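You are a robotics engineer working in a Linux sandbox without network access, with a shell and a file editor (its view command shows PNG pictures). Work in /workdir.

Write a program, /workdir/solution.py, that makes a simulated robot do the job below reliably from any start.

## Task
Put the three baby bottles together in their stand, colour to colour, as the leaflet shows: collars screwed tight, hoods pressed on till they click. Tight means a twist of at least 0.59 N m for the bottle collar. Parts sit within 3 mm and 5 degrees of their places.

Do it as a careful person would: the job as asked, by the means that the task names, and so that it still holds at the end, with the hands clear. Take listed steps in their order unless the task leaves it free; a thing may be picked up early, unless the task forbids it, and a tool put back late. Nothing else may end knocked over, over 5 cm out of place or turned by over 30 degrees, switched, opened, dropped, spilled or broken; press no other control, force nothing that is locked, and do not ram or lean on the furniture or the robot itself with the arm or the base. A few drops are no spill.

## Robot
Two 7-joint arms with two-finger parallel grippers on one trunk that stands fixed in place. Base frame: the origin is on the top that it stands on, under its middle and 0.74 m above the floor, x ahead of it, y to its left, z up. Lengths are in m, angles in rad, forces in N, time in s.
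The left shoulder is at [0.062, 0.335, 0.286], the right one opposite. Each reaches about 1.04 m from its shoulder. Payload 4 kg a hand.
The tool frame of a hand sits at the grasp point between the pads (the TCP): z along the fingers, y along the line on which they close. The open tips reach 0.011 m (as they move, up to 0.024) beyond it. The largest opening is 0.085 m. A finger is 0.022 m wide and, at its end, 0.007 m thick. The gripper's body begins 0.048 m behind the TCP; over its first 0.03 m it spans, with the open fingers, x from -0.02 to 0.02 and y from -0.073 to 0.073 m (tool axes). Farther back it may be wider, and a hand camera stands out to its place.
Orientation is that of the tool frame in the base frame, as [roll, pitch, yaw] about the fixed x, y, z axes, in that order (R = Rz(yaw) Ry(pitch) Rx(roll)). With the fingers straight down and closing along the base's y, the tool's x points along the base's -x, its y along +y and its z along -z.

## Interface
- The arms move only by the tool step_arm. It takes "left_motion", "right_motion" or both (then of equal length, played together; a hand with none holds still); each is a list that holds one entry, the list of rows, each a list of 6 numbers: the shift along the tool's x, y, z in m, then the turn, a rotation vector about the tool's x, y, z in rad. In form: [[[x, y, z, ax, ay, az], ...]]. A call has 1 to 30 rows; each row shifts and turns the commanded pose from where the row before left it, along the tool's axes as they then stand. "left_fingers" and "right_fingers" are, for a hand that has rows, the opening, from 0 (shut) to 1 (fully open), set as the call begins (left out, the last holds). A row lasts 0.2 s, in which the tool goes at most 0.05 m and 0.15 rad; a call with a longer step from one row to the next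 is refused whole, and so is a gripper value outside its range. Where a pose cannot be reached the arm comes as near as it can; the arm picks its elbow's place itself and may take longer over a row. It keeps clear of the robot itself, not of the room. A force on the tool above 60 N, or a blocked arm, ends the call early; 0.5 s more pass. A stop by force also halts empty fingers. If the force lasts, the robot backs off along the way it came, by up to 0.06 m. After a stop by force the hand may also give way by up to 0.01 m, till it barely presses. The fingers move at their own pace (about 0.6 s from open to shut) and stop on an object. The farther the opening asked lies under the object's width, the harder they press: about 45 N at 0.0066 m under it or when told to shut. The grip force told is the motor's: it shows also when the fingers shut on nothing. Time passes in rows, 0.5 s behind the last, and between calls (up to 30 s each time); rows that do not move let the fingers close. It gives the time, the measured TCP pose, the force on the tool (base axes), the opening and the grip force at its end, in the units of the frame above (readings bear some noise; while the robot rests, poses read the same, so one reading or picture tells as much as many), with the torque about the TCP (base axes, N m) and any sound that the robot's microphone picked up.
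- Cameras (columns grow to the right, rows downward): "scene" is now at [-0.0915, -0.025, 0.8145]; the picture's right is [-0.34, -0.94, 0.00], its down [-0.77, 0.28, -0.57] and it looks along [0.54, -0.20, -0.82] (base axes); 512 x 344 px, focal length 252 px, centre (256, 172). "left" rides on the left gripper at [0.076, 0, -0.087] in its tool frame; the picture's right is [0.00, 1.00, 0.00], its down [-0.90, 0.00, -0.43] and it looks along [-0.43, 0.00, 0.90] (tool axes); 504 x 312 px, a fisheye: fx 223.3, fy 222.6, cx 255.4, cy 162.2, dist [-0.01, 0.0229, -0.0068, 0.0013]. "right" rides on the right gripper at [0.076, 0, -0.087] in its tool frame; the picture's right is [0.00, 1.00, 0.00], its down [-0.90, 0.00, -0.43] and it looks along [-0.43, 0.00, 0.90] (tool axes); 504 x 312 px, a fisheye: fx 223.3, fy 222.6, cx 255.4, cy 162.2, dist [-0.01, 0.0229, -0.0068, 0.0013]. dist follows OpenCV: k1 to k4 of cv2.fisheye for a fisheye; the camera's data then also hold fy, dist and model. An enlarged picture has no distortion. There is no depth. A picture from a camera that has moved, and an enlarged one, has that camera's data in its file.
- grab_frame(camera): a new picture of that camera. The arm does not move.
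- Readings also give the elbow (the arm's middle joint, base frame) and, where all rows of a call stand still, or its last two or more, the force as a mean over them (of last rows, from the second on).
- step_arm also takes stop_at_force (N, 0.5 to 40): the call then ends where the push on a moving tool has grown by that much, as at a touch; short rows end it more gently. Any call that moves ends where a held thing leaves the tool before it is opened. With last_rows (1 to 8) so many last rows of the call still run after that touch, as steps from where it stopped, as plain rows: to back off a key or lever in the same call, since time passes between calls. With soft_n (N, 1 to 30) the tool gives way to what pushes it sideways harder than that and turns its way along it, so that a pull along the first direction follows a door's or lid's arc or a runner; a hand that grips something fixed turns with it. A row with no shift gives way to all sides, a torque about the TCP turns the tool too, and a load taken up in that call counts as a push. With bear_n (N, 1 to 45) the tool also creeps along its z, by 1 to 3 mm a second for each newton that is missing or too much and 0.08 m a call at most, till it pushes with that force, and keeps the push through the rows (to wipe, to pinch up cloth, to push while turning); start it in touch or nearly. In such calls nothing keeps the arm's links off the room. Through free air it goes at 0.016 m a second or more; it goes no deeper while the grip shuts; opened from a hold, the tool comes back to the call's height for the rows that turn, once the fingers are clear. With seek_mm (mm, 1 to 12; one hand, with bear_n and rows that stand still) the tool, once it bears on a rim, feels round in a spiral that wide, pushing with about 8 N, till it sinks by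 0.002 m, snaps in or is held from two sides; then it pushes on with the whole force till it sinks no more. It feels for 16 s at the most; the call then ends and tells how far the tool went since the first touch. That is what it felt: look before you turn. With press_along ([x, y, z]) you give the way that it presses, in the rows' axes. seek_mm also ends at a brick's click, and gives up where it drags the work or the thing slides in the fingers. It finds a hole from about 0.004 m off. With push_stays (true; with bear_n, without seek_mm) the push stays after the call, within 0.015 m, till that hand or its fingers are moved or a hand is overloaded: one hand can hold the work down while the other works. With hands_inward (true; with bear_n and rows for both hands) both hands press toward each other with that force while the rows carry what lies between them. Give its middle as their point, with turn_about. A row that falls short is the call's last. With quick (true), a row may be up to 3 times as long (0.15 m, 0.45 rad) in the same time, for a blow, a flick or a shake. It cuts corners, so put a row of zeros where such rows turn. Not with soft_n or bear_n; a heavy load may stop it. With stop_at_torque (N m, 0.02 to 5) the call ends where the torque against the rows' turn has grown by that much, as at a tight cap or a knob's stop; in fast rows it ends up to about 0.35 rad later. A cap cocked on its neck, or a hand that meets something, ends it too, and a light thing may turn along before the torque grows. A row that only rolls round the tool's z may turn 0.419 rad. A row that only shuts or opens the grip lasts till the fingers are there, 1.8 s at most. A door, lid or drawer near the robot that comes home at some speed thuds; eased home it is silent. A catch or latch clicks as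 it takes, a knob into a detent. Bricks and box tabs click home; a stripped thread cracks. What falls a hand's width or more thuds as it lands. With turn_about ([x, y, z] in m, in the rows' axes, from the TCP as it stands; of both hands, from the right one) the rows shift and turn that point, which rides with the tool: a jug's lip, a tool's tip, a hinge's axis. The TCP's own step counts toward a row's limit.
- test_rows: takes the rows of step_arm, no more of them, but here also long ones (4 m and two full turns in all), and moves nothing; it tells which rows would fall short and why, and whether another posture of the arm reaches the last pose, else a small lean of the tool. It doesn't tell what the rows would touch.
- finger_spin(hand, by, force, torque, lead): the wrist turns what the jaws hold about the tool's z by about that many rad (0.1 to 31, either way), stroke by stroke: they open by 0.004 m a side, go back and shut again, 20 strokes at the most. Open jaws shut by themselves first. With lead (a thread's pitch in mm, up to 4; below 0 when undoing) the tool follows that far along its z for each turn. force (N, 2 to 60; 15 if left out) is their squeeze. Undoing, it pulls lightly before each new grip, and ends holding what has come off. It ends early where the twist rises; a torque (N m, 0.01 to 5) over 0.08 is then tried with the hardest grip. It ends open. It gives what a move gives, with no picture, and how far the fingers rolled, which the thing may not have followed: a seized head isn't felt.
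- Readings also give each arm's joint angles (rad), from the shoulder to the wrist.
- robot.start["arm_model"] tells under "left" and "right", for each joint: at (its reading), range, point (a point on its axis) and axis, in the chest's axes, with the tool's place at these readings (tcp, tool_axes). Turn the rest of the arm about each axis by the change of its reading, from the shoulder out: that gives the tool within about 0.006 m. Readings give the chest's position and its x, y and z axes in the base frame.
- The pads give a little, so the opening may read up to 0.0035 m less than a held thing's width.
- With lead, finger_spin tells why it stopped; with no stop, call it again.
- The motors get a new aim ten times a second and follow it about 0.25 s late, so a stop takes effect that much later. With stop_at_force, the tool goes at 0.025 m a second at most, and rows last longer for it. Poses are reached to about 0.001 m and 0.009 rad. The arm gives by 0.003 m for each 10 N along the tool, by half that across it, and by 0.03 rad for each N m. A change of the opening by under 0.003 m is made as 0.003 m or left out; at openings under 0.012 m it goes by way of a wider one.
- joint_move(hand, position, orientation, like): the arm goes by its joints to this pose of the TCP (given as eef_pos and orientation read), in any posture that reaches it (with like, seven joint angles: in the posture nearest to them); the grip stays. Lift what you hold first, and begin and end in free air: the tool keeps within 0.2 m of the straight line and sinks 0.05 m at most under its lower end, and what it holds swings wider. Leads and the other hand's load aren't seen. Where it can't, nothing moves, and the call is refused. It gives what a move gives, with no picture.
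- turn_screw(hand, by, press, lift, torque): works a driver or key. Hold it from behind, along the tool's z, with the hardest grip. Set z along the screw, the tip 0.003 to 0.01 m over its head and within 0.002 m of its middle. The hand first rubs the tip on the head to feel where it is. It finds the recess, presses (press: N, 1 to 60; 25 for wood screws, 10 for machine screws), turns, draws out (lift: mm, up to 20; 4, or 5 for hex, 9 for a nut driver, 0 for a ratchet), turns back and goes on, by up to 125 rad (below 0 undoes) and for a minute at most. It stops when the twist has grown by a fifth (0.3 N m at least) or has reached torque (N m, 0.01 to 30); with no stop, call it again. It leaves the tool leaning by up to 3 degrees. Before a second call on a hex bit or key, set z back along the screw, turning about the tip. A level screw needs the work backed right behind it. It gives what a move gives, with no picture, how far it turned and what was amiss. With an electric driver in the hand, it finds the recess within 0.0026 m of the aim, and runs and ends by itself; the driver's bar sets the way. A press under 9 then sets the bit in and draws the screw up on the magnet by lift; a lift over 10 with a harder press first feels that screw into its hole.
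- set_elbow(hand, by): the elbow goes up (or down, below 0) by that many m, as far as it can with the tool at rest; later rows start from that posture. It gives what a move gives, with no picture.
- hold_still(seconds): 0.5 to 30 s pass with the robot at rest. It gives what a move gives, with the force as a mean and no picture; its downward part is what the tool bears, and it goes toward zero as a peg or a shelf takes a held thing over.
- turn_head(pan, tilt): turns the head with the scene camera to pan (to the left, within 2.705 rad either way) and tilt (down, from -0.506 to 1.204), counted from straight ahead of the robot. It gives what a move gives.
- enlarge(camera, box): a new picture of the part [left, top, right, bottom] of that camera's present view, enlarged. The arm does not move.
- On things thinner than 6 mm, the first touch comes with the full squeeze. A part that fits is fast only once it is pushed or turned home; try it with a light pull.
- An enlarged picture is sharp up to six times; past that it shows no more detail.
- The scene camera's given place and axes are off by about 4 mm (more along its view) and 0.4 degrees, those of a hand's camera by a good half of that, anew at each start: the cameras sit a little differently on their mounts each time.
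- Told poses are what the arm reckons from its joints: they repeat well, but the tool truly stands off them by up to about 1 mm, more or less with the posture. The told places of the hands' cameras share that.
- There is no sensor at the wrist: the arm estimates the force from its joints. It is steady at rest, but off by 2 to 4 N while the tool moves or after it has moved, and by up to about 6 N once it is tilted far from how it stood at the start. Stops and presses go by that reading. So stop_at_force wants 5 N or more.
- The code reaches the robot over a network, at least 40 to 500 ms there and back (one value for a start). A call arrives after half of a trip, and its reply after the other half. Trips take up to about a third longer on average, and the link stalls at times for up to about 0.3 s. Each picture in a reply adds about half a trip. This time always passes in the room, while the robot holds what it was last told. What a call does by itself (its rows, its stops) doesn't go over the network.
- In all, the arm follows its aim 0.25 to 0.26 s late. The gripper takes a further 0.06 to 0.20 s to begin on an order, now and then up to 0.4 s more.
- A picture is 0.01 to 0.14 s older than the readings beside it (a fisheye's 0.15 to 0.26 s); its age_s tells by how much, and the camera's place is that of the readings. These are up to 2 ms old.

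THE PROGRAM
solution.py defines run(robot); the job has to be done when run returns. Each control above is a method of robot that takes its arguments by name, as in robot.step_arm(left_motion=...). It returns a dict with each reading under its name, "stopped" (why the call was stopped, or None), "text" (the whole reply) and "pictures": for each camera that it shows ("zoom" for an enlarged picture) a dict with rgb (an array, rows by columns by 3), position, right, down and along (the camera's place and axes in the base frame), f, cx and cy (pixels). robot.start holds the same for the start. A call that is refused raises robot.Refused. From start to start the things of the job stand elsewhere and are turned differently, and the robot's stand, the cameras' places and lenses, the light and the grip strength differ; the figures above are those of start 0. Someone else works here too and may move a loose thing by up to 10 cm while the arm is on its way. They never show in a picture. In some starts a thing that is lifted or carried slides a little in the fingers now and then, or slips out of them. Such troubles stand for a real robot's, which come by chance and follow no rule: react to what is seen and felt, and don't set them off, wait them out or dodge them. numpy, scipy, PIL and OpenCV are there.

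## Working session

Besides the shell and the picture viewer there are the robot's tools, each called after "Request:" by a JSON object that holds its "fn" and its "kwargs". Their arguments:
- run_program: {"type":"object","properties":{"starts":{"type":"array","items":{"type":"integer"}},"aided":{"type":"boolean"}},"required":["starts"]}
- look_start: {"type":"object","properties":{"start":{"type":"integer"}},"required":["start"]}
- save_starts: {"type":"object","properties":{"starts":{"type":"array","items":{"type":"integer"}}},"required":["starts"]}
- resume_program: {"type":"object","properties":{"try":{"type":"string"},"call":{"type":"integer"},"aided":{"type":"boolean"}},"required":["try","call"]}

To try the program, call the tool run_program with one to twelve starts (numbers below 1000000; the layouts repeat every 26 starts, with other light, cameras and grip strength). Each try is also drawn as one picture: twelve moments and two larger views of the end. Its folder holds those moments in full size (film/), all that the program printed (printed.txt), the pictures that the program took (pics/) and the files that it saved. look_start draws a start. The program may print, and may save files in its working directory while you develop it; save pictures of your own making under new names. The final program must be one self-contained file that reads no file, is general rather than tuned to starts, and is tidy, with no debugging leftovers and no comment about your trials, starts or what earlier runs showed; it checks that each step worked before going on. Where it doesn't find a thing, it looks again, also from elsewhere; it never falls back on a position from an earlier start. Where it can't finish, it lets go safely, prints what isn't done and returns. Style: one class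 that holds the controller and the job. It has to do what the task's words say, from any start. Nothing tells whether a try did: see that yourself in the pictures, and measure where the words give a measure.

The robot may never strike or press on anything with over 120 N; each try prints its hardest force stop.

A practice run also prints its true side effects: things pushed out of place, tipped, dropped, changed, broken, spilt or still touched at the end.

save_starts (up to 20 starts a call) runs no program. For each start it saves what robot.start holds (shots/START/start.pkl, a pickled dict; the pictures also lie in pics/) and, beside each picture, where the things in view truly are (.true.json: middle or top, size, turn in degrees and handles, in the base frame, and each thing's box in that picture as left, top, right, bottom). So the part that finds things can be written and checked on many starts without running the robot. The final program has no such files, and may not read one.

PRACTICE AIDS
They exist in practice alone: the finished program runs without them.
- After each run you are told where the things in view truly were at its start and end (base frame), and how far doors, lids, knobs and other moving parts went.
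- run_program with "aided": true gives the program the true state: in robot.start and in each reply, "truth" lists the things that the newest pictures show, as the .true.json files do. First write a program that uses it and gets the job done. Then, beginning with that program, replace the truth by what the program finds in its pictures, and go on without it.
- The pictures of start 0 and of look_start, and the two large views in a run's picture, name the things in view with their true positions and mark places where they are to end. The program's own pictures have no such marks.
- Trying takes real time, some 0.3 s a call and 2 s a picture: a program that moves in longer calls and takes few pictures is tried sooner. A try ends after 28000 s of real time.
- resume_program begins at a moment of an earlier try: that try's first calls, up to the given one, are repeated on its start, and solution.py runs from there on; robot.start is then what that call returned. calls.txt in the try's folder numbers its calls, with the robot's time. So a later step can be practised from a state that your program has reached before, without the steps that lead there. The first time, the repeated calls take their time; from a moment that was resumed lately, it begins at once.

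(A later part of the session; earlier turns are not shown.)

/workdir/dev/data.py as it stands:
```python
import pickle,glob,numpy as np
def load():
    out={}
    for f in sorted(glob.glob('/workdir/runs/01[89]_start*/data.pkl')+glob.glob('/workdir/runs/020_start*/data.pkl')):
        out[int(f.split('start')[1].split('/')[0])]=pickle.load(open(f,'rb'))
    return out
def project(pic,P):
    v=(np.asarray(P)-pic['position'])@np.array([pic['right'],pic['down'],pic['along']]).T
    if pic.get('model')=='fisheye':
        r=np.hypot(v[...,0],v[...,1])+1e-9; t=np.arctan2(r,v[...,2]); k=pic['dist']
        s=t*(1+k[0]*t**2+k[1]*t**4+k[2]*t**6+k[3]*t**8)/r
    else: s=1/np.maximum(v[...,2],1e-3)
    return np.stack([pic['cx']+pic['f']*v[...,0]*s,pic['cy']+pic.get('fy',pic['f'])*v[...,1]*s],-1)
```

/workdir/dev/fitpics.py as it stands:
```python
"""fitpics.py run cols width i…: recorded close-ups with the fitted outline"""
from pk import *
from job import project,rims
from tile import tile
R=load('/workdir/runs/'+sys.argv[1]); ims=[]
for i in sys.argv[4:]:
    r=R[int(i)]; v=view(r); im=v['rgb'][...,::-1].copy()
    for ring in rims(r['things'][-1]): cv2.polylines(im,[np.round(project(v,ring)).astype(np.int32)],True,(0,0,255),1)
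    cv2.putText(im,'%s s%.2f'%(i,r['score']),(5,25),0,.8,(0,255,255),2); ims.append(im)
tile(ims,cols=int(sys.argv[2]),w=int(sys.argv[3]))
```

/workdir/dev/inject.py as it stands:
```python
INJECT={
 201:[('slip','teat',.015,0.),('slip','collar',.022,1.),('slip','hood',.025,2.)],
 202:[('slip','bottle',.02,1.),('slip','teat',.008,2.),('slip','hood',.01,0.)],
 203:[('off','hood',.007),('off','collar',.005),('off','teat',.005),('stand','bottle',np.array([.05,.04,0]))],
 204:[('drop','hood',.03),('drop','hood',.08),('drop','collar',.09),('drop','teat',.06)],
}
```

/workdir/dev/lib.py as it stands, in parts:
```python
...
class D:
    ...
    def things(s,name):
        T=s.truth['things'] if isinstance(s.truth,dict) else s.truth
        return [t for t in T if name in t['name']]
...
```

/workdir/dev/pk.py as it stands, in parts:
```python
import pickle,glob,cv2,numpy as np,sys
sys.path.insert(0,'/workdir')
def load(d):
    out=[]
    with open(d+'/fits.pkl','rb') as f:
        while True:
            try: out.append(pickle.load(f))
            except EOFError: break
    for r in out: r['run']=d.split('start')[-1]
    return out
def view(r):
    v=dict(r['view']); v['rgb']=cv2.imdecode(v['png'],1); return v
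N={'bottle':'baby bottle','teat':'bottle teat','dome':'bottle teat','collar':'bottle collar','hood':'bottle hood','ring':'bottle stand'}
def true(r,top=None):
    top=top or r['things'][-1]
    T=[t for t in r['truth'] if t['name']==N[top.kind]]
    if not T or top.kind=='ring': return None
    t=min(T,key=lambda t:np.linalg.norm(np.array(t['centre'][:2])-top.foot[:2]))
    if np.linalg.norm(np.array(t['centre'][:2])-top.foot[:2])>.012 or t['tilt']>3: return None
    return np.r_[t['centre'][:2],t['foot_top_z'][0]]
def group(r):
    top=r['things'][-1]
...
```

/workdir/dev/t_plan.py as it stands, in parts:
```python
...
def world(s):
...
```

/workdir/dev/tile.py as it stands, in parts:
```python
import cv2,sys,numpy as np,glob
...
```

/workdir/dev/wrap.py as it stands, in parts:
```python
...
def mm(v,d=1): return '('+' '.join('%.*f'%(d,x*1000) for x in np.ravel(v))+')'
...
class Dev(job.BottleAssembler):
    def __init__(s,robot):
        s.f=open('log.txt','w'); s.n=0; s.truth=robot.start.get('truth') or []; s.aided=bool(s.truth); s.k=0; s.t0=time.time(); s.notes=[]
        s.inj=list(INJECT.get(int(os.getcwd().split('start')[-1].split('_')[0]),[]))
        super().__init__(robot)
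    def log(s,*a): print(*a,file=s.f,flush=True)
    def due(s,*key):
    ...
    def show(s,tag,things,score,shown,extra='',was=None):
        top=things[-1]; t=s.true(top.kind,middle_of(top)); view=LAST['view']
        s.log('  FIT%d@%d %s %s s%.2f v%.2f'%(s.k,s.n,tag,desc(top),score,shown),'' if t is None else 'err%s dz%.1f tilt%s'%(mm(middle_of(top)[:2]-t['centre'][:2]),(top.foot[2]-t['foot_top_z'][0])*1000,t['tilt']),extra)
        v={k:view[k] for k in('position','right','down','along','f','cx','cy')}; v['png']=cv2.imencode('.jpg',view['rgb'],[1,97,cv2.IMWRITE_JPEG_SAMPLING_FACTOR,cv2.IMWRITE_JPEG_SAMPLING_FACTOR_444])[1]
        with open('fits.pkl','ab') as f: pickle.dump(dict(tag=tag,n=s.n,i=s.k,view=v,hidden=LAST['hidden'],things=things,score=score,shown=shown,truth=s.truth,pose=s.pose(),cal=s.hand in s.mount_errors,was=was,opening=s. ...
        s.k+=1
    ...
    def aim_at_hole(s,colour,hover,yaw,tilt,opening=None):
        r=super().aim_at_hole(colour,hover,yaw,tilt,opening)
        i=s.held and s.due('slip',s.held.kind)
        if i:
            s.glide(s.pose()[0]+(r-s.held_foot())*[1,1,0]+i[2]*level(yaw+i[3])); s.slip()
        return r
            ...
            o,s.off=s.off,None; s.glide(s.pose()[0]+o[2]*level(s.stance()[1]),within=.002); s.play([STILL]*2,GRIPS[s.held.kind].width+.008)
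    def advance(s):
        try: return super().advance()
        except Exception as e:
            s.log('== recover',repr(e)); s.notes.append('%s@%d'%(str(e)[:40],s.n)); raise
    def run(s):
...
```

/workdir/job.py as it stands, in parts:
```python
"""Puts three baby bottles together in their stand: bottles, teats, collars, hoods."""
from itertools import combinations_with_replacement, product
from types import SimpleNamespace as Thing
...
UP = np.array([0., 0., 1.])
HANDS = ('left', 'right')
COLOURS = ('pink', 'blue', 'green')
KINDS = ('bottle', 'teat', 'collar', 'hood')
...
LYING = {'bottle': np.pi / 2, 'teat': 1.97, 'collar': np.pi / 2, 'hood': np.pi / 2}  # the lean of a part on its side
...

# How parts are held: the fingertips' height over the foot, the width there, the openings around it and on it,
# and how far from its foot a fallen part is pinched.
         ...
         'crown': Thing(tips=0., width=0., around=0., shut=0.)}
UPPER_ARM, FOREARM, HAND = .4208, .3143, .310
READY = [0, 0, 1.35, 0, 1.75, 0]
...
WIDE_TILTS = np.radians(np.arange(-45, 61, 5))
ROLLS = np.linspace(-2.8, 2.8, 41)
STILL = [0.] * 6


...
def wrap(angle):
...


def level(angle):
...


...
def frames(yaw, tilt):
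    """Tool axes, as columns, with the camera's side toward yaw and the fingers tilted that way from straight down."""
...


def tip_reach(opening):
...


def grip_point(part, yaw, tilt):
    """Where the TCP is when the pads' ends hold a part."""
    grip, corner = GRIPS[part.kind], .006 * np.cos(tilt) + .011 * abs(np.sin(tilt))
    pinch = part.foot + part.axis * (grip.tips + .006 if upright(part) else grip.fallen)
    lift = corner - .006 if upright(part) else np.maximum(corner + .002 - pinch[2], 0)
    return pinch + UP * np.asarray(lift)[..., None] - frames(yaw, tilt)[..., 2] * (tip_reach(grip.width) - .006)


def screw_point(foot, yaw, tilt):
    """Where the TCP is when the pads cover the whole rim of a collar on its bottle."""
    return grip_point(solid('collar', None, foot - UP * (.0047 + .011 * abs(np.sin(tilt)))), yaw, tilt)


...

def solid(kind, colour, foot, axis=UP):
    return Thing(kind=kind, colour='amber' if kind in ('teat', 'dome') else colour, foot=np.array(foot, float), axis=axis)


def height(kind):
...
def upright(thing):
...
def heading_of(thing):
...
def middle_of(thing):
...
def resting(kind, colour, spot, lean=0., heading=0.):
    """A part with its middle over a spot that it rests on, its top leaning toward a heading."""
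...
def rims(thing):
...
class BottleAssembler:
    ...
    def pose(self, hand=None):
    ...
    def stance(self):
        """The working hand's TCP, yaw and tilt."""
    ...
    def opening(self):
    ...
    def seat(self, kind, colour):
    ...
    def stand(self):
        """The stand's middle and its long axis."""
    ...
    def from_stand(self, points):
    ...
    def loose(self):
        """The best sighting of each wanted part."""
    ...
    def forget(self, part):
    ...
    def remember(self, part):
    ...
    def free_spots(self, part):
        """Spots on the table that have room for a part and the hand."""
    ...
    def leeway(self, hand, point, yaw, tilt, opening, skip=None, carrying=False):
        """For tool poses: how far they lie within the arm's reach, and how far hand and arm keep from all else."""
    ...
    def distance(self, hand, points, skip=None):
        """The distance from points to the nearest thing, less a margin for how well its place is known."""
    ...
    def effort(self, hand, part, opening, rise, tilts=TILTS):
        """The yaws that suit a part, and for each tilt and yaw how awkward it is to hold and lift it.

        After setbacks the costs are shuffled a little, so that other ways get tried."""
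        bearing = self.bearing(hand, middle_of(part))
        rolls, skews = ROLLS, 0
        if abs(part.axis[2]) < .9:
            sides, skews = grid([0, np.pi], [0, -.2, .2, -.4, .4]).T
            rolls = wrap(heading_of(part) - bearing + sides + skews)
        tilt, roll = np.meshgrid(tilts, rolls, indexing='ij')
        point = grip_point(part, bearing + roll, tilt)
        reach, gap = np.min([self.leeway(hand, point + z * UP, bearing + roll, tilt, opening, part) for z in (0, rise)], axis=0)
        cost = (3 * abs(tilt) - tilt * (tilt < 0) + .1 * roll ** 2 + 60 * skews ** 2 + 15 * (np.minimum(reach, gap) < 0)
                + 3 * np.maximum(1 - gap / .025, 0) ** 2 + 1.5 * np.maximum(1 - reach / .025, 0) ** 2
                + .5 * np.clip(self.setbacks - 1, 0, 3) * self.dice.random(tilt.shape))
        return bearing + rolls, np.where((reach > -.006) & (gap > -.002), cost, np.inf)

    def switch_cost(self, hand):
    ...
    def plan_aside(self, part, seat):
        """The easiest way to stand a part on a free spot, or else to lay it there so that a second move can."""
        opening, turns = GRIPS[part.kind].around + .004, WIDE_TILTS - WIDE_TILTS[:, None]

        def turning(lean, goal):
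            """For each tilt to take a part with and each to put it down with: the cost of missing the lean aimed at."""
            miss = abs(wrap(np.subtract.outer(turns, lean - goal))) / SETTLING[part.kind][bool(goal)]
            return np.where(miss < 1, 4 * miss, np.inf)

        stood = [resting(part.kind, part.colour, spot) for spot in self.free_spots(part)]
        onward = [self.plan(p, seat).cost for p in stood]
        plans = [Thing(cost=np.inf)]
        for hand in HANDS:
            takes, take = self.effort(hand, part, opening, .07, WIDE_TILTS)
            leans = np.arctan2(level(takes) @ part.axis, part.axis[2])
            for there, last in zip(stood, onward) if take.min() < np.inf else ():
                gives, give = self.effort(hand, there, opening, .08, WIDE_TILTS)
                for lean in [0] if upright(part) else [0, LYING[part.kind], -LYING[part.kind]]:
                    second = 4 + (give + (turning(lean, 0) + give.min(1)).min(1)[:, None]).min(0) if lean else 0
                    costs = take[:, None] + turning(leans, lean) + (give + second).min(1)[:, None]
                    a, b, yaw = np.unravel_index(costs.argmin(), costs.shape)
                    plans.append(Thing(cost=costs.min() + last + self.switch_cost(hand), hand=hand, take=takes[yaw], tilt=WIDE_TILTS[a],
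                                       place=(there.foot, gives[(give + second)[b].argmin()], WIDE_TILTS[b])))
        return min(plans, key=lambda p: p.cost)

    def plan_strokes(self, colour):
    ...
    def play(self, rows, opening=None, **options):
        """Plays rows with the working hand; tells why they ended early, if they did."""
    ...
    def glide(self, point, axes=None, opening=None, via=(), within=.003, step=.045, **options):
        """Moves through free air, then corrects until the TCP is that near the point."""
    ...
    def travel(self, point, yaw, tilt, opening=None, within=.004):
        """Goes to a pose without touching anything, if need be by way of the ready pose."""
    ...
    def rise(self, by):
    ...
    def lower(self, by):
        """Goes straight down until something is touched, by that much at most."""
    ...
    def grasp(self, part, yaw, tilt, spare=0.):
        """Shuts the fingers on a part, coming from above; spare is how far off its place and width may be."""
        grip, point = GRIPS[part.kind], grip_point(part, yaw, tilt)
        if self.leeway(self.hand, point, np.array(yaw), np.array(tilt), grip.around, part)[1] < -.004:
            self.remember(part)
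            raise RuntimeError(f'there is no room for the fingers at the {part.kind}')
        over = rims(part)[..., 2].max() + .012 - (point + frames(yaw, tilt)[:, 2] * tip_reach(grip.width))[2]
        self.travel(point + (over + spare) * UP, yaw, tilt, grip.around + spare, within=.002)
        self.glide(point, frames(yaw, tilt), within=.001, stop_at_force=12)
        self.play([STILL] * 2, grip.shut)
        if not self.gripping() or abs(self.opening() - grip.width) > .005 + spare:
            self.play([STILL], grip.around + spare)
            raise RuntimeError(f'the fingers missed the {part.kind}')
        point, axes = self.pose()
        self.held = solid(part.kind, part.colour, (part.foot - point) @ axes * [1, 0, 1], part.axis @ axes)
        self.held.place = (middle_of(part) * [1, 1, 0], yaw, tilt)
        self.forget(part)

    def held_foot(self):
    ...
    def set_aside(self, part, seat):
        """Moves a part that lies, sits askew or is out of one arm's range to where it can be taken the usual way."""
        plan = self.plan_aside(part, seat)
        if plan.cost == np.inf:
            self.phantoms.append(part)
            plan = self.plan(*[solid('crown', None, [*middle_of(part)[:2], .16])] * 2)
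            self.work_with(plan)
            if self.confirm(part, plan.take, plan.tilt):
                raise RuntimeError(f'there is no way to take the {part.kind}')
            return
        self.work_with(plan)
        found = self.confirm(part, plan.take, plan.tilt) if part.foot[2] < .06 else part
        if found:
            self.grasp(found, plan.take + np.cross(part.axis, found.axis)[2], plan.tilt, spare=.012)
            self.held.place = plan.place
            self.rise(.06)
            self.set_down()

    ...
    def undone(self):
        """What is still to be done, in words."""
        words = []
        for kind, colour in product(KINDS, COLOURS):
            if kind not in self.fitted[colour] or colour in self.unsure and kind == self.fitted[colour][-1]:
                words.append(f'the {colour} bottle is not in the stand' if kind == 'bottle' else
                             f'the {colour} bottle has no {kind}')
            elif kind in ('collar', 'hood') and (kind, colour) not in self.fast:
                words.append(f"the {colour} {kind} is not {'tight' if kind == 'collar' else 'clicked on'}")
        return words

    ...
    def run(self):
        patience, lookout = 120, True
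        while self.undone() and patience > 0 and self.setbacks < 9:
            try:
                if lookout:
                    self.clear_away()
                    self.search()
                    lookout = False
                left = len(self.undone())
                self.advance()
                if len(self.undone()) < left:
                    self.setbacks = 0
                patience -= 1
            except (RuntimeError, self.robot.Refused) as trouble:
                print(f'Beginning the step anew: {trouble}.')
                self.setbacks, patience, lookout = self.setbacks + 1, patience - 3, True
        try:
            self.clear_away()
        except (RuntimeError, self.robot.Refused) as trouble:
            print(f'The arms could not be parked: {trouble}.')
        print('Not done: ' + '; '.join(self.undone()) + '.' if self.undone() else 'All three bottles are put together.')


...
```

```bash
cd /workdir; python - <<'E'
s=open('job.py').read()
def rep(a,b,n=1):
    global s
    assert s.count(a)==n,(a,s.count(a)); s=s.replace(a,b)
rep(s[s.index("# How parts are held:"):s.index("UPPER_ARM, FOREARM")],
'''# How parts are held: the fingertips' height over the foot, the width there, the openings around it and on it, how far
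# from its foot a fallen part is pinched, the hand's turn from a lying part's axis, and how far it may brush other things.
Grip = namedtuple('Grip', 'tips width around shut fallen turn brush', defaults=(0., .002))
GRIPS = {'bottle': Grip(.050, .050, .068, .040, .056), 'teat': Grip(.0115, .024, .042, .014, .009),
         'collar': Grip(.0017, .047, .062, .030, .008), 'hood': Grip(.016, .044, .062, .040, .022),
         'crown': Grip(0., 0., 0., 0., 0.)}
''')
rep("from itertools import","from collections import namedtuple\nfrom itertools import")
rep('''    grip, corner = GRIPS[part.kind], .006 * np.cos(tilt) + .011 * abs(np.sin(tilt))
''','''    grip, corner = part.grip, .006 * np.cos(tilt) + .011 * abs(np.sin(tilt))
''')
rep("np.maximum(corner + .002 - pinch[2], 0)","np.maximum(rims(part)[..., 2].min() + corner + .002 - pinch[2], 0)")
rep('''def screw_point(foot''','''def narrow_grips(part):
    """The holds that need least room: around the body, a teat's also around its nipple, a lying part's also by its ends."""
    usual, lying, length = GRIPS[part.kind], abs(part.axis[2]) < .9, height(part.kind)
    grips = [usual._replace(width=.034) if lying and part.kind == 'teat' else usual]
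    if part.kind == 'teat':
        grips.append(usual._replace(tips=.028, width=.011, fallen=.034))
    if lying and part.kind != 'bottle':
        grips.append(usual._replace(width=length + .002, fallen=length / 2, turn=np.pi / 2))
    return [grip._replace(around=grip.width + .008, shut=max(grip.width - .012, 0), brush=.007) for grip in grips]


def screw_point(foot''')
rep('''def solid(kind, colour, foot, axis=UP):
    return Thing(kind=kind, colour='amber' if kind in ('teat', 'dome') else colour, foot=np.array(foot, float), axis=axis)
''','''def solid(kind, colour, foot, axis=UP, grip=None):
    return Thing(kind=kind, colour='amber' if kind in ('teat', 'dome') else colour, foot=np.array(foot, float), axis=axis,
                 grip=grip or GRIPS.get(kind))
''')
rep("rolls = wrap(heading_of(part) - bearing + sides + skews)","rolls = wrap(heading_of(part) + part.grip.turn - bearing + sides + skews)")
rep("15 * (np.minimum(reach, gap) < 0)\n","15 * (np.minimum(reach, gap) < 0)\n                + 1000 * np.maximum(-gap, 0)\n")
rep("(reach > -.006) & (gap > -.002)","(reach > -.006) & (gap > -part.grip.brush)")
rep('''                    plans.append(Thing(cost=costs.min() + last + self.switch_cost(hand), hand=hand, take=takes[yaw], tilt=WIDE_TILTS[a],
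                                       place=(there.foot, gives[(give + second)[b].argmin()], WIDE_TILTS[b])))
        return min(plans, key=lambda p: p.cost)
''','''                    plans.append(Thing(cost=costs.min() + last + self.switch_cost(hand), hand=hand, grip=part.grip, spare=.012,
                                       take=takes[yaw], tilt=WIDE_TILTS[a],
                                       place=(there.foot, gives[(give + second)[b].argmin()], WIDE_TILTS[b])))
        return min(plans, key=lambda p: p.cost)

    def plan_rescue(self, part):
        """The easiest way to lift a part out of a tight place with a narrow grip, and to put it on a free spot as it is."""
        plans, spots = [Thing(cost=np.inf)], self.free_spots(part)
        for hand in HANDS:
            places = [(spot, *self.effort(hand, resting(part.kind, part.colour, spot), .07, .08, WIDE_TILTS)) for spot in spots]
            for grip in narrow_grips(part):
                takes, take = self.effort(hand, solid(part.kind, part.colour, part.foot, part.axis, grip), grip.around, .12, WIDE_TILTS)
                for spot, gives, give in places:
                    costs = take + give.min(1)[:, None]
                    a, yaw = np.unravel_index(costs.argmin(), costs.shape)
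                    plans.append(Thing(cost=costs.min() + 8 + self.switch_cost(hand), hand=hand, grip=grip, spare=0.,
                                       take=takes[yaw], tilt=WIDE_TILTS[a], place=(spot, gives[give[a].argmin()], WIDE_TILTS[a])))
        return min(plans, key=lambda p: p.cost)
''')
rep('''        grip, point = GRIPS[part.kind], grip_point(part, yaw, tilt)
        if self.leeway(self.hand, point, np.array(yaw), np.array(tilt), grip.around, part)[1] < -.004:
            self.remember(part)
            raise RuntimeError(f'there is no room for the fingers at the {part.kind}')
        over = rims(part)[..., 2].max() + .012 - (point + frames(yaw, tilt)[:, 2] * tip_reach(grip.width))[2]
        self.travel(point + (over + spare) * UP, yaw, tilt, grip.around + spare, within=.002)
''','''        grip, point = part.grip, grip_point(part, yaw, tilt)
        over = rims(part)[..., 2].max() + .012 + spare - (point + frames(yaw, tilt)[:, 2] * tip_reach(grip.width))[2]
        rises = np.r_[0, over + np.arange(0, .13, .02)]
        gaps = self.leeway(self.hand, point + rises[:, None] * UP, yaw + 0 * rises, tilt + 0 * rises, grip.around, part)[1]
        if gaps[0] < -grip.brush - .002:
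            raise RuntimeError(f'there is no room for the fingers at the {part.kind}')
        over = rises[1 + np.argmax(gaps[1:] > .002)]
        self.travel(point + over * UP, yaw, tilt, grip.around + spare, within=.002)
''')
rep('''        self.held = solid(part.kind, part.colour, (part.foot - point) @ axes * [1, 0, 1], part.axis @ axes)
        self.held.place = (middle_of(part) * [1, 1, 0], yaw, tilt)
        self.forget(part)
''','''        self.held = solid(part.kind, part.colour, (part.foot - point) @ axes, part.axis @ axes)
        self.held.foot[1] = -grip.fallen * self.held.axis[1]
        self.held.place = (middle_of(part) * [1, 1, 0], yaw, tilt)
        self.forget(part)
        return over
''')
rep('''        plan = self.plan_aside(part, seat)
        if plan.cost == np.inf:
''','''        plan = self.plan_aside(part, seat)
        if plan.cost > 15 and part.foot[2] < .06:
            plan = min(plan, self.plan_rescue(part), key=lambda p: p.cost)
        if plan.cost == np.inf:
''')
rep('''            self.grasp(found, plan.take + np.cross(part.axis, found.axis)[2], plan.tilt, spare=.012)
            self.held.place = plan.place
            self.rise(.06)
''','''            found.grip = plan.grip
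            over = self.grasp(found, plan.take + np.cross(part.axis, found.axis)[2], plan.tilt, plan.spare)
            self.held.place = plan.place
            self.rise(max(over, .06))
''')
rep('''"""Shuts the fingers on a part, coming from above; spare is how far off its place and width may be."""''',
'''"""Shuts the fingers on a part, and tells from how high they came; spare is how far off its place and width may be."""''')
open('job.py','w').write(s)
E
cat > dev/t_rescue.py <<'E'
from t_plan import *
import collections
rng=np.random.default_rng(int(sys.argv[1])); C=collections.defaultdict(list)
for n in range(int(sys.argv[2])):
    s=rng.integers(26); A=world(s); A.mount_errors={h:0 for h in HANDS}; A.setbacks=1
    if len(A.loose())<12 or A.leaflet is None: continue
    A.places=[p.foot for p in A.loose()]+[A.stand()[0]*[1,1,0]]
    kind=KINDS[1+n%3]; ki=KINDS.index(kind); k=rng.integers(3); on=n%2
    for i,c in enumerate(COLOURS): A.fitted[c]=list(KINDS[:ki+(i<k)])
    col=COLOURS[k]; p=[p for p in A.loose() if p.kind==kind and p.colour in(col,'amber')][0]; A.forget(p); A.held=Thing(kind=kind,colour=p.colour)
    mid,line=A.stand(); lean=rng.choice([0,LYING[kind],LYING[kind]] if kind=='teat' else [0,np.pi] if kind=='collar' else [0,np.pi,np.pi/2])
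    B=np.array([h[:2] for h in A.holes.values()])
    for _ in range(500):
        spot=mid*[1,1,0]+line*rng.uniform(-.12,.12)+np.cross(line,UP)*rng.choice([-1,1])*(rng.uniform(0,.038) if on else rng.uniform(.05,.08))+.034*on*UP
        q=resting(kind,p.colour,spot,lean,rng.uniform(-3.14,3.14)); P=rims(q).reshape(-1,3)
        if np.linalg.norm(P[:,None,:2]-B,axis=-1).min()>.025 and np.linalg.norm(spot[:2]-B,axis=-1).min()>.03 and A.from_stand(P).min()>-1e-4 and (on or A.distance('left',P).min()>-.004): break
    else: continue
    A.held=None; A.remember(q); t0=time.time(); P=A.plan_aside(q,A.seat(kind,col)); R=A.plan_rescue(q)
    g=''
    if R.cost<np.inf:
        q.grip=R.grip; g='w%.0f t%.0f g%.0f'%(R.grip.width*1e3,np.degrees(R.tilt),1e3*A.leeway(R.hand,grip_point(q,R.take,R.tilt),np.array(R.take),np.array(R.tilt),R.grip.around,q)[1])
    C[kind,'on' if on else 'by',int(np.degrees(lean))].append('%.0f/%.0f %s'%(P.cost,R.cost,g))
for k in sorted(C): print(k,' | '.join(C[k]))
E
cd dev; (time python t_rescue.py 1 48) > /tmp/r1 2>&1 & cd /workdir/dev; python t_rescue.py 2 48; wait; cat /tmp/r1
```

```text
('collar', 'by', 0) 4/11 w47 t-15 g14 | 10/17 w47 t-35 g1 | 4/11 w47 t-15 g16 | 4/12 w47 t-10 g6
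('collar', 'by', 180) 20/10 w47 t-5 g10 | 25/12 w47 t0 g0 | 19/11 w47 t-5 g7 | inf/30 w47 t25 g-0
('collar', 'on', 0) 4/11 w47 t0 g1 | 22/31 w47 t0 g-2 | 5/12 w47 t-5 g0 | 8/14 w47 t-20 g1
('collar', 'on', 180) 37/12 w47 t0 g1 | 23/12 w47 t0 g1 | 19/11 w47 t0 g1 | inf/12 w47 t10 g3
('hood', 'by', 0) 4/11 w44 t-15 g21 | 4/11 w44 t0 g4 | 4/11 w44 t0 g3
('hood', 'by', 90) 14/12 w44 t-10 g8 | inf/13 w46 t20 g6 | 12/11 w46 t-5 g5
('hood', 'by', 180) 20/13 w44 t-15 g5 | 19/12 w44 t-15 g12
('hood', 'on', 0) 3/11 w44 t5 g9 | 8/14 w44 t-15 g1 | 20/29 w44 t0 g-2
('hood', 'on', 90) inf/18 w46 t35 g1 | inf/43 w46 t50 g-7
('hood', 'on', 180) inf/33 w44 t5 g-4 | 38/29 w44 t5 g-1 | 19/16 w44 t35 g0
('teat', 'by', 0) 3/9 w11 t0 g13 | 3/9 w11 t0 g17 | 3/10 w11 t0 g13
('teat', 'by', 112) inf/12 w11 t0 g0 | 17/11 w34 t0 g1 | inf/13 w43 t-15 g3 | 29/22 w34 t10 g1 | 15/10 w34 t-5 g13
('teat', 'on', 0) 2/10 w24 t0 g9 | 2/10 w11 t0 g11 | 2/10 w11 t0 g12 | 4/11 w11 t0 g3
('teat', 'on', 112) 19/14 w34 t0 g1 | 50/12 w43 t5 g3 | 22/11 w43 t0 g3 | 35/15 w34 t-5 g0
('collar', 'by', 0) 5/12 w47 t-10 g4 | 4/11 w47 t0 g4 | 20/11 w47 t0 g2
('collar', 'by', 180) inf/13 w47 t-15 g5 | inf/12 w47 t-5 g4 | 41/11 w47 t0 g2 | 19/11 w47 t0 g4 | 22/12 w47 t-10 g7
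('collar', 'on', 0) 21/28 w47 t0 g-1 | 21/29 w47 t0 g-2
('collar', 'on', 180) 28/12 w47 t0 g1 | 17/11 w47 t0 g2 | 46/31 w47 t25 g-1 | inf/12 w47 t0 g0 | inf/28 w47 t0 g-0 | 19/12 w47 t0 g1
('hood', 'by', 0) 3/10 w44 t-5 g12 | 4/11 w44 t-15 g18 | 7/12 w44 t-15 g10
('hood', 'by', 90) inf/12 w46 t-10 g7 | 12/10 w46 t-5 g10
('hood', 'by', 180) 17/11 w44 t0 g4 | 17/13 w44 t-20 g9 | 18/12 w44 t-15 g11
('hood', 'on', 0) 23/13 w44 t10 g0 | 3/11 w44 t0 g4 | 6/13 w44 t10 g0
('hood', 'on', 90) inf/41 w46 t-45 g-4 | inf/39 w46 t20 g-6
('hood', 'on', 180) 20/14 w44 t-15 g0 | 20/13 w44 t15 g1 | 19/10 w44 t0 g9
('teat', 'by', 0) 3/9 w11 t0 g16 | 3/9 w11 t0 g16 | 3/10 w11 t0 g6
('teat', 'by', 112) 11/10 w11 t-5 g17 | inf/31 w43 t-10 g-1 | 17/11 w34 t0 g3 | inf/13 w43 t-10 g3 | 22/11 w43 t-10 g13
('teat', 'on', 0) 2/10 w11 t0 g11 | 5/11 w11 t0 g3 | 3/9 w11 t0 g14 | 27/14 w11 t25 g3
('teat', 'on', 112) 18/12 w34 t10 g1 | inf/14 w43 t25 g1 | 19/12 w43 t0 g0 | inf/12 w43 t5 g3

real	3m17.800s
user	2m50.748s
sys	0m22.966s
```

```bash
cd /workdir; python - <<'E'
s=open('job.py').read()
def rep(a,b,n=1):
    global s
    assert s.count(a)==n,(a,s.count(a)); s=s.replace(a,b)
rep('''        if plan.cost > 15 and part.foot[2] < .06:
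            plan = min(plan, self.plan_rescue(part), key=lambda p: p.cost)
''','''        if plan.cost == np.inf:
            plan = self.plan_rescue(part)
''')
rep('''            takes, take = self.effort(hand, part, opening, .07, WIDE_TILTS)
''','''            takes, take = self.effort(hand, part, opening, .07, WIDE_TILTS)
            take[take > CRAMPED] = np.inf
''')
rep("+ 15 * (np.minimum(reach, gap) < 0)\n                + 1000 * np.maximum(-gap, 0)\n","\n                + CRAMPED * (np.minimum(reach, gap) < 0) + 1000 * np.maximum(-gap, 0)\n")
rep("60 * skews ** 2 \n","60 * skews ** 2\n")
rep("STILL = [0.] * 6\n","CRAMPED = 15  # the cost of a pose that has no margin in reach or clearance\nSTILL = [0.] * 6\n")
rep('''                for spot, gives, give in places:
                    costs = take + give.min(1)[:, None]
''','''                for rank, (spot, gives, give) in enumerate(places):
                    costs = take + give.min(1)[:, None] + .3 * rank + 1.5 * grip.turn
''')
rep("costs.min() + 8 + self","costs.min() + self")
rep('''            if kind not in self.fitted[colour] or colour in self.unsure and kind == self.fitted[colour][-1]:
                words.append(f'the {colour} bottle is not in the stand' if kind == 'bottle' else
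                             f'the {colour} bottle has no {kind}')
''','''            if kind not in self.fitted[colour]:
                words.append(f'the {colour} bottle is not in the stand' if kind == 'bottle' else
                             f'the {colour} bottle has no {kind}')
            elif colour in self.unsure and kind == self.fitted[colour][-1]:
                words.append(f'the {kind} at the {colour} place is not checked')
''')
open('job.py','w').write(s)
E
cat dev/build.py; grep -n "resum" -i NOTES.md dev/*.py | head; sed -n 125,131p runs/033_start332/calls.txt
```

```text
"""self-contained logging build of job.py as solution.py"""
import re
j=open('/workdir/job.py').read(); w=open('/workdir/dev/wrap.py').read(); i=open('/workdir/dev/inject.py').read()
w=w.replace("sys.path.insert(0,'/workdir')\nimport job\nfrom job import *\nfrom inject import INJECT\n",i).replace('job.match=match_','match=match_').replace('job.','')
open('/workdir/solution.py','w').write(j+'\n\n'+w)
125 196.6 s enlarge
126 198.2 s step_arm
127 200.8 s step_arm
128 201.8 s step_arm
129 203.2 s step_arm
130 205.9 s step_arm
131 209.2 s joint_move
```

```bash
cd /workdir; python - <<'E'
s=open('dev/wrap.py').read()
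s=s.replace("""        super().__init__(robot)
""","""        if robot.start['t']>0:
            now=robot.start; n=os.getcwd().split('start')[-1].split('_')[0]
            super().__init__(Thing(start=pickle.load(open('/workdir/shots/%s/start.pkl'%n,'rb')))); s.robot=robot; s.now.update(now); s.inj=[]
            st=RESUME[int(n)]; s.unparked=[]; s.hand=st['hand']; s.holes={c:np.array([*h,34])/1e3 for c,h in st['holes'].items()}
            s.fitted={c:list(KINDS[:k]) for c,k in st['fitted'].items()}; s.fallen=set(st['fallen']); s.setbacks=1; s.stop=st.get('stop')
            s.fast={(k,c) for c in COLOURS for k in s.fitted[c][2:]}; s.turned={c:12.*(len(s.fitted[c])>2) for c in COLOURS}
            s.places=[np.array([*p,0]) for p in st['places']]
        else: super().__init__(robot)
""").replace("""    def advance(s):
""","""    def undone(s):
        stop=getattr(s,'stop',None) or STOP.get(int(os.getcwd().split('start')[-1].split('_')[0]))
        return [] if stop and not s.unsure and not s.inj and all(stop in f for f in s.fitted.values()) else super().undone()
    def plan_rescue(s,part):
        p=super().plan_rescue(part); s.log('== rescue plan %.1f'%p.cost,getattr(p,'grip',''),getattr(p,'tilt','')); return p
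    def advance(s):
""")
open('dev/wrap.py','w').write(s)
E
cat >> dev/inject.py <<'E'

STOP={}
RESUME={332:dict(hand='left',holes={'pink':(608,497),'blue':(553,436),'green':(499,374)},fitted=dict(pink=2,blue=2,green=1),fallen=[('teat','amber')],stop='teat',
  places=[(.669,.261),(.551,.08),(.62,.348),(.756,.39),(.72,.567),(.544,.273),(.471,.239),(.238,.357),(.343,.059),(.393,.139),(.359,.223),(.613,.142),(.555,.436)])}
E
python dev/build.py; python -c "import solution"
```

```text
(no output)
```

Request:
{"fn": "save_starts", "kwargs": {"starts": [332]}}

```text
shots/332: start.pkl, pics/000_scene.true.json, pics/000_right.true.json, pics/000_left.true.json
```

Request:
{"fn": "resume_program", "kwargs": {"try": "033_start332", "call": 127}}

```text
start 332: the program ran to its end; ended at 233 s after 23 calls; force stops 0; side effects: none; picture: runs/035_start332/film.png
truly, at the start (base frame, m): bottle stand middle [0.555, 0.436, 0.017], turned -132.0 degrees; baby bottle middle [0.669, 0.261, 0.055], turned 30.0 degrees; bottle teat middle [0.551, 0.08, 0.021], turned 149.0 degrees; baby bottle middle [0.62, 0.348, 0.055], turned -131.0 degrees; bottle teat middle [0.756, 0.39, 0.021], turned -113.0 degrees; baby bottle middle [0.72, 0.567, 0.055], turned -85.0 degrees; bottle teat middle [0.544, 0.273, 0.021], turned -57.0 degrees; bottle collar middle [0.471, 0.239, 0.009], turned 142.0 degrees; bottle hood middle [0.238, 0.357, 0.022], turned 177.0 degrees; bottle collar middle [0.343, 0.059, 0.009], turned 18.0 degrees; bottle hood middle [0.393, 0.139, 0.022], turned 58.0 degrees; bottle collar middle [0.359, 0.223, 0.009], turned 65.0 degrees; bottle hood middle [0.613, 0.142, 0.022], turned -26.0 degrees; bottle leaflet middle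 [0.393, 0.598, 0.133], turned 59.0 degrees
truly, at the end (base frame, m): bottle stand middle [0.555, 0.436, 0.017], turned -132.0 degrees; baby bottle middle [0.61, 0.496, 0.061], turned 48.0 degrees; bottle teat middle [0.554, 0.436, 0.13], turned 172.0 degrees; baby bottle middle [0.555, 0.436, 0.061], turned -120.0 degrees; bottle teat middle [0.509, 0.433, 0.055], turned -111.0 degrees; baby bottle middle [0.5, 0.374, 0.061], turned -99.0 degrees; bottle teat middle [0.609, 0.497, 0.13], turned -33.0 degrees; bottle collar middle [0.471, 0.239, 0.009], turned 142.0 degrees; bottle hood middle [0.238, 0.357, 0.022], turned 177.0 degrees; bottle collar middle [0.343, 0.059, 0.009], turned 18.0 degrees; bottle hood middle [0.393, 0.139, 0.022], turned 58.0 degrees; bottle collar middle [0.359, 0.223, 0.009], turned 65.0 degrees; bottle hood middle [0.613, 0.142, 0.022], turned -26.0 degrees; bottle leaflet middle [0.393, 0.598, 0.133], turned 59.0 degrees
       ~~~~~~~~~~~^^^^^^^^^^^^^^^^^^^^^^^^^^^^^^^^^^^^^^^^^^^^^^^^^^^^^^^^^^^^^^^^^^^^^^^^^^^^^^^^^^^^^^^^^^^^^^^^^^^^^^^^^^^^^^^^^^^^^^^^^^^^^^^^^^^^^^^^^^^^^^^^^^^^^^^^^^^^^^^^^^^^^^^^^^^^^^^^^^^^^
_pickle.PicklingError: Can't pickle <class '<run_path>.Grip'>: import of module '<run_path>' failed

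real 31s ["Can't pickle <class '<run_path>.Grip'>: @23"]
```

```bash
cd /workdir; python - <<'E'
s=open('dev/wrap.py').read()
s=s.replace("things=things,score=score","things=[bare(t) for t in things],score=score").replace("was=was,opening","was=was and bare(was),opening").replace("LAST={}\n","LAST={}\ndef bare(t): return Thing(**{**vars(t),'grip':None})\n")
open('dev/wrap.py','w').write(s)
E
python dev/build.py; python -c "import solution"
```

```text
(no output)
```

Request:
{"fn": "resume_program", "kwargs": {"try": "033_start332", "call": 127}}

```text
start 332: the program ran to its end; ended at 420 s after 136 calls; force stops 0; side effects: none; picture: runs/036_start332/film.png
truly, at the start (base frame, m): bottle stand middle [0.555, 0.436, 0.017], turned -132.0 degrees; baby bottle middle [0.669, 0.261, 0.055], turned 30.0 degrees; bottle teat middle [0.551, 0.08, 0.021], turned 149.0 degrees; baby bottle middle [0.62, 0.348, 0.055], turned -131.0 degrees; bottle teat middle [0.756, 0.39, 0.021], turned -113.0 degrees; baby bottle middle [0.72, 0.567, 0.055], turned -85.0 degrees; bottle teat middle [0.544, 0.273, 0.021], turned -57.0 degrees; bottle collar middle [0.471, 0.239, 0.009], turned 142.0 degrees; bottle hood middle [0.238, 0.357, 0.022], turned 177.0 degrees; bottle collar middle [0.343, 0.059, 0.009], turned 18.0 degrees; bottle hood middle [0.393, 0.139, 0.022], turned 58.0 degrees; bottle collar middle [0.359, 0.223, 0.009], turned 65.0 degrees; bottle hood middle [0.613, 0.142, 0.022], turned -26.0 degrees; bottle leaflet middle [0.393, 0.598, 0.133], turned 59.0 degrees
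truly, at the end (base frame, m): bottle stand middle [0.559, 0.439, 0.017], turned -132.0 degrees; baby bottle middle [0.614, 0.499, 0.061], turned 47.0 degrees; bottle teat middle [0.558, 0.439, 0.13], turned 172.0 degrees; baby bottle middle [0.558, 0.439, 0.061], turned -121.0 degrees; bottle teat middle [0.504, 0.377, 0.13], turned -81.0 degrees; baby bottle middle [0.503, 0.378, 0.061], turned -99.0 degrees; bottle teat middle [0.614, 0.499, 0.13], turned -34.0 degrees; bottle collar middle [0.471, 0.239, 0.009], turned 142.0 degrees; bottle hood middle [0.238, 0.357, 0.022], turned 177.0 degrees; bottle collar middle [0.343, 0.059, 0.009], turned 18.0 degrees; bottle hood middle [0.393, 0.139, 0.022], turned 58.0 degrees; bottle collar middle [0.359, 0.223, 0.009], turned 65.0 degrees; bottle hood middle [0.613, 0.142, 0.022], turned -26.0 degrees
Beginning the step anew: a move was stopped: stopped in row 1 (left hand): the force on the tool changed by as much as was asked; the commanded pose now lies on the row's line, as far along as the tool got.
Beginning the step anew: a move was stopped: stopped in row 1 (left hand): the force on the tool changed by as much as was asked; the commanded pose now lies on the row's line, as far along as the tool got.
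Beginning the step anew: the fingers missed the teat.
All three bottles are put together.
real 180s ['a move was stopped: stopped in row 1 (le@32', 'a move was stopped: stopped in row 1 (le@52', 'the fingers missed the teat@75']
```

```bash
cd /workdir/runs/036_start332; grep -v -E "go_ready|survey|jl0|^     " log.txt | cut -c1-135 | sed 's/ T([^)]*)//' | sed -n 4,62p; cd /workdir/dev; python fitpics.py 036_start332 4 350 6 7 8 9
```

```text
== search True leaflet [0.479  0.589  1.0164] holes {'pink': '(608 497)', 'blue': '(553 436)', 'green': '(499 374)'}
== set_aside a teat(446 390) lean112 h-107 a teat(499 374)
== rescue plan 28.0 Grip(tips=0.0115, width=0.043000000000000003, around=0.051000000000000004, shut=0.031000000000000003, fallen=0.0205
== calibrate left
  #17 sl26 fing=85 p(355.3 221.1 87.0) y-2.55 t0.00 F(-1 0 0) w84.8 g0
  FIT0@18 loc g collar(358 225) s0.76 v1.00  e0.70
  #19 sl4 fing=85 p(410.0 257.2 106.3) y-2.56 t0.00 F(0 -1 -3) w84.8 g0
  FIT1@20 loc g collar(360 226) s0.79 v1.00  e0.69
  #21 sl19 fing=85 p(363.9 221.7 85.9) y-0.36 t0.00 F(1 -2 0) w84.8 g0
  FIT2@22 loc g collar(357 223) s0.83 v1.00  e0.75
  #23 sl4 fing=85 p(303.0 244.8 106.7) y-0.36 t-0.00 F(0 -0 1) w84.8 g0
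  FIT3@24 loc g collar(356 224) s0.81 v1.00  e0.74
  #25 sl19 fing=85 p(358.7 228.8 86.2) y1.85 t0.00 F(-1 -1 -2) w84.8 g0
  FIT4@26 loc g collar(359 224) s0.77 v1.00  e0.69
  #27 sl4 fing=85 p(375.1 165.4 106.6) y1.85 t-0.01 F(-1 -1 -2) w84.8 g0
  FIT5@28 loc g collar(359 222) s0.80 v1.00  e0.71
  mount (2.2 -0.8 -4.0 0.2 1.0 1.6)
== confirm a teat(446 390) lean112 h-107 -0.3 0.26
  #29 sl19 fing=42 p(446.4 401.5 104.3) y-0.30 t0.26 F(3 0 -0) w42.1 g0
  FIT6@30 loc a teat(445 392) lean112 h-107 s0.81 v1.00  e0.53
  #31 sl4 fing=51 p(440.1 393.9 64.7) y-0.31 t0.26 F(2 -1 -2) w50.8 g0
  #32 sl3 forc=12 p(440.6 393.8 50.5) y-0.31 t0.26 F(0 -1 -1) w50.8 g0 stopped in row 1 (left hand): the force on the
== recover RuntimeError("a move was stopped: stopped in row 1 (left hand): the force on the tool changed by as much as was asked; the c
  #33 sl1 fing=62.8 p(440.5 393.7 50.4) y-0.31 t0.27 F(0 -1 -2) w62.9 g0
  #34 sl6  p(441.3 395.2 230.1) y-0.31 t0.26 F(-1 -0 -2) w62.9 g0
  #35 sl9  p(343.4 476.8 466.3) y0.48 t0.00 F(-1 -1 -1) w62.9 g0
== search True leaflet [0.479  0.589  1.0164] holes {'pink': '(608 497)', 'blue': '(553 436)', 'green': '(499 374)'}
== set_aside a teat(446 391) lean112 h-106 a teat(499 374)
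== rescue plan 27.9 Grip(tips=0.0115, width=0.043000000000000003, around=0.051000000000000004, shut=0.031000000000000003, fallen=0.0205
== confirm a teat(446 391) lean112 h-106 -0.29 0.26
  #49 sl12 fing=42 p(443.8 402.0 102.2) y-0.29 t0.26 F(0 -0 -2) w42.1 g0
  FIT7@50 loc a teat(445 393) lean112 h-107 s0.80 v1.00  e0.55
  #51 sl3 fing=51 p(441.4 394.0 65.9) y-0.31 t0.26 F(0 -2 -2) w50.8 g0
  #52 sl3 forc=12 p(441.3 394.2 51.0) y-0.31 t0.26 F(-2 -1 1) w51.3 g1 stopped in row 1 (left hand): the force on t
== recover RuntimeError("a move was stopped: stopped in row 1 (left hand): the force on the tool changed by as much as was asked; the c
  #53 sl1 fing=63.3 p(441.2 394.2 50.9) y-0.31 t0.26 F(-2 -1 -0) w63.2 g0
  #54 sl6  p(441.5 394.5 230.0) y-0.31 t0.26 F(-1 -1 -3) w63.2 g0
  #55 sl9  p(343.8 476.3 466.6) y0.48 t-0.00 F(-1 -2 -2) w63.2 g0
== search True leaflet [0.479  0.589  1.0164] holes {'pink': '(608 497)', 'blue': '(553 436)', 'green': '(499 374)'}
== set_aside a teat(446 391) lean112 h-106 a teat(499 374)
== rescue plan 28.0 Grip(tips=0.0115, width=0.043000000000000003, around=0.051000000000000004, shut=0.031000000000000003, fallen=0.0205
== confirm a teat(446 391) lean112 h-106 -0.48 0.35
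  #69 sl12 fing=42 p(442.5 403.6 101.9) y-0.48 t0.34 F(-1 -1 -0) w42.1 g0
  FIT8@70 loc a teat(445 392) lean112 h-107 s0.83 v1.00  e0.54
  #71 sl3 fing=51 p(440.3 395.3 64.6) y-0.51 t0.35 F(0 0 1) w51.3 g0
  #72 sl3 forc=12 p(440.3 394.0 26.7) y-0.51 t0.35 F(-0 0 -0) w51.3 g0
  #73 sl3 forc=12 p(439.6 394.8 26.7) y-0.51 t0.35 F(-0 0 1) w51.3 g0
  #74 sl2 fing=31 p(438.7 394.3 31.0) y-0.51 t0.35 F(-4 -1 11) w35.1 g17
  #75 sl1 fing=51 p(437.3 394.6 34.4) y-0.52 t0.35 F(-0 -0 -0) w51.6 g0
== recover RuntimeError('the fingers missed the teat')
  #76 sl1 fing=63.6 p(437.3 394.6 34.4) y-0.52 t0.35 F(-0 -0 -0) w63.7 g0
  #77 sl7  p(439.5 393.3 222.5) y-0.51 t0.35 F(2 0 -1) w63.7 g0
  #78 sl11  p(343.1 476.7 466.2) y0.48 t0.00 F(1 -1 1) w63.7 g0
== search True leaflet [0.479  0.589  1.0164] holes {'pink': '(608 497)', 'blue': '(553 436)', 'green': '(499 374)'}
== set_aside a teat(440 381) lean112 h-97 a teat(499 374)
== rescue plan 9.0 Grip(tips=0.0115, width=0.043000000000000003, around=0.051000000000000004, shut=0.031000000000000003, fallen=0.0205,
== confirm a teat(440 381) lean112 h-97 3.02 -0.17
  #92 sl22 fing=42 p(437.4 391.2 102.8) y3.01 t-0.17 F(0 -0 -2) w42.4 g0
  FIT9@93 loc a teat(439 382) lean112 h-97 s0.90 v1.00  e0.58
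```

View /workdir/pics/a.png

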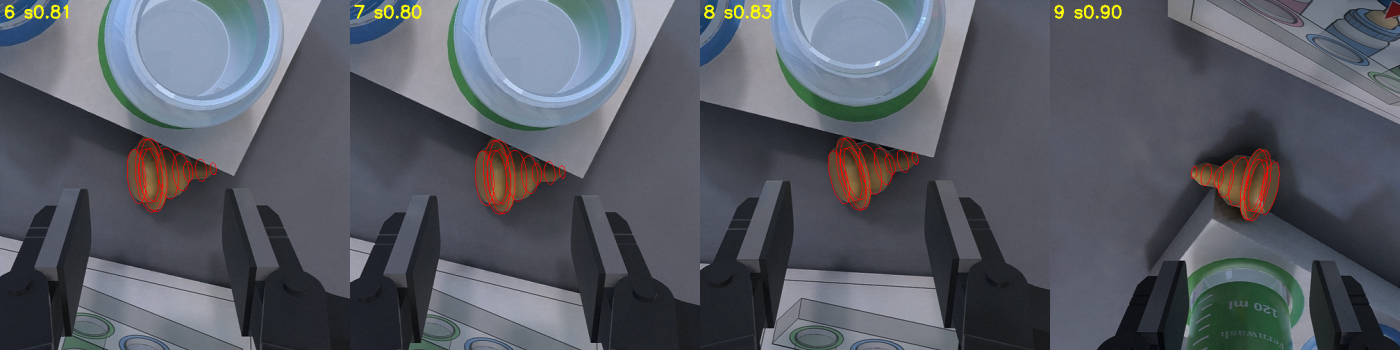

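```bash
cd /workdir; python - <<'E'
s=open('job.py').read()
def rep(a,b,n=1):
    global s
    assert s.count(a)==n,(a,s.count(a)); s=s.replace(a,b)
rep(s[s.index("# How parts are held:"):s.index("GRIPS = {")],
'''# How parts are held: the fingertips' height over the foot, the width there, the openings around it and on it, and how far
# from its foot a fallen part is pinched. In tight places also: the hand's turn from a lying part's axis, the pads' shift
# off its middle, and how far the hand may brush other things.
Grip = namedtuple('Grip', 'tips width around shut fallen turn shift brush', defaults=(0., 0., .002))
''')
rep("    pinch = part.foot + part.axis * (grip.tips + .006 if upright(part) else grip.fallen)\n","    pinch = part.foot + part.axis * (grip.tips + .006 if upright(part) else grip.fallen)\n")
rep("    return pinch + UP * np.asarray(lift)[..., None] - frames(yaw, tilt)[..., 2] * (tip_reach(grip.width) - .006)\n",
"""    pads = pinch + UP * np.asarray(lift)[..., None] + grip.shift * level(yaw)
    return pads - frames(yaw, tilt)[..., 2] * (tip_reach(grip.width) - .006)
""")
rep("    return [grip._replace(around=grip.width + .008, shut=max(grip.width - .012, 0), brush=.007) for grip in grips]\n",
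"""    return [grip._replace(around=grip.width + .008, shut=max(grip.width - .012, 0), shift=shift, brush=.007)
            for grip in grips for shift in (0, .007, -.007)]
""")
rep(".3 * rank + 1.5 * grip.turn",".3 * rank + 1.5 * grip.turn + 300 * abs(grip.shift)")
open('job.py','w').write(s)
s=open('dev/wrap.py').read()
s=s.replace("s.log('== rescue plan %.1f'%p.cost,getattr(p,'grip',''),getattr(p,'tilt',''))","s.notes.append('rescue'); s.log('== rescue plan %.1f'%p.cost,*([mm([p.grip.width,p.grip.shift],0),'turn%.1f tilt%.2f'%(p.grip.turn,p.tilt)] if p.cost<1e9 else []))")
s=s.replace("""        i=s.held and s.due('slip',s.held.kind)
""","""        i=s.held and s.due('pocket',s.held.kind)
        if i:
            mid,line=s.stand(); way=line if (mid-r)@line>-.01 else -line; side=np.cross(line,UP); side*=np.sign(side@(s.shoulders[s.hand]-mid))*np.sign(i[3])
            s.glide(s.pose()[0]+(r+way*i[2]+side*abs(i[3])-s.held_foot())*[1,1,0]); p=s.pose()[0]; y,t=s.stance()[1:]
            dz=np.arange(0,.2,.005); g=s.leeway(s.hand,p-dz[:,None]*UP,y+0*dz,t+0*dz,s.opening()+.008,carrying=True)[1]
            s.lower(dz[max(np.argmax(g<-.001)-1,1)]); s.play([STILL]*3,GRIPS[s.held.kind].width+.006); s.rise(.1); raise RuntimeError('injected')
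        i=s.held and s.due('slip',s.held.kind)
""").replace("s.notes.append('%s@%d'%(str(e)[:40],s.n))","s.notes.append('%s@%d'%(str(e)[:24],s.n))")
open('dev/wrap.py','w').write(s)
E
python - <<'E'
s=open('/workdir/dev/inject.py').read()
s=s.replace("STOP={}","""INJECT.update({
 401:[('pocket','teat',.04,.03),('pocket','teat',.04,-.035),('pocket','teat',.02,.05),('pocket','teat',.04,.02)],
 402:[('pocket','teat',.04,-.03),('pocket','teat',.035,.04),('pocket','teat',.0,.05),('pocket','collar',.04,.03),('pocket','collar',.04,-.035),('pocket','collar',.01,.055)],
 403:[('pocket','teat',.04,.025),('pocket','teat',.04,-.02),('pocket','hood',.04,.03),('pocket','hood',.04,-.035),('pocket','hood',.01,.055)],
 404:[('pocket','bottle',.03,.04),('pocket','bottle',.0,-.05),('pocket','teat',.04,.01),('pocket','teat',.04,-.028)],
})
STOP={401:'teat',404:'teat'}""")
open('/workdir/dev/inject.py','w').write(s)
E
sed -i "s/print(f'Beginning the step anew: {trouble}.')/print(f'Beginning the step anew: {str(trouble)[:90]}.')/" /dev/null; python dev/build.py; python -c "import solution"; sed -i "s/print(f'Beginning the step anew: {trouble}.')/pass/" solution.py; grep -c "anew: {trouble" solution.py; echo "import os; os.system(\"sed -i \\\"s/print(f'Beginning the step anew: {trouble}.')/pass/\\\" /workdir/solution.py\")" >> dev/build.py; python dev/build.py;  grep -c "anew: {trouble" solution.py
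```

```text
0
0sed: couldn't edit /dev/null: not a regular file
```

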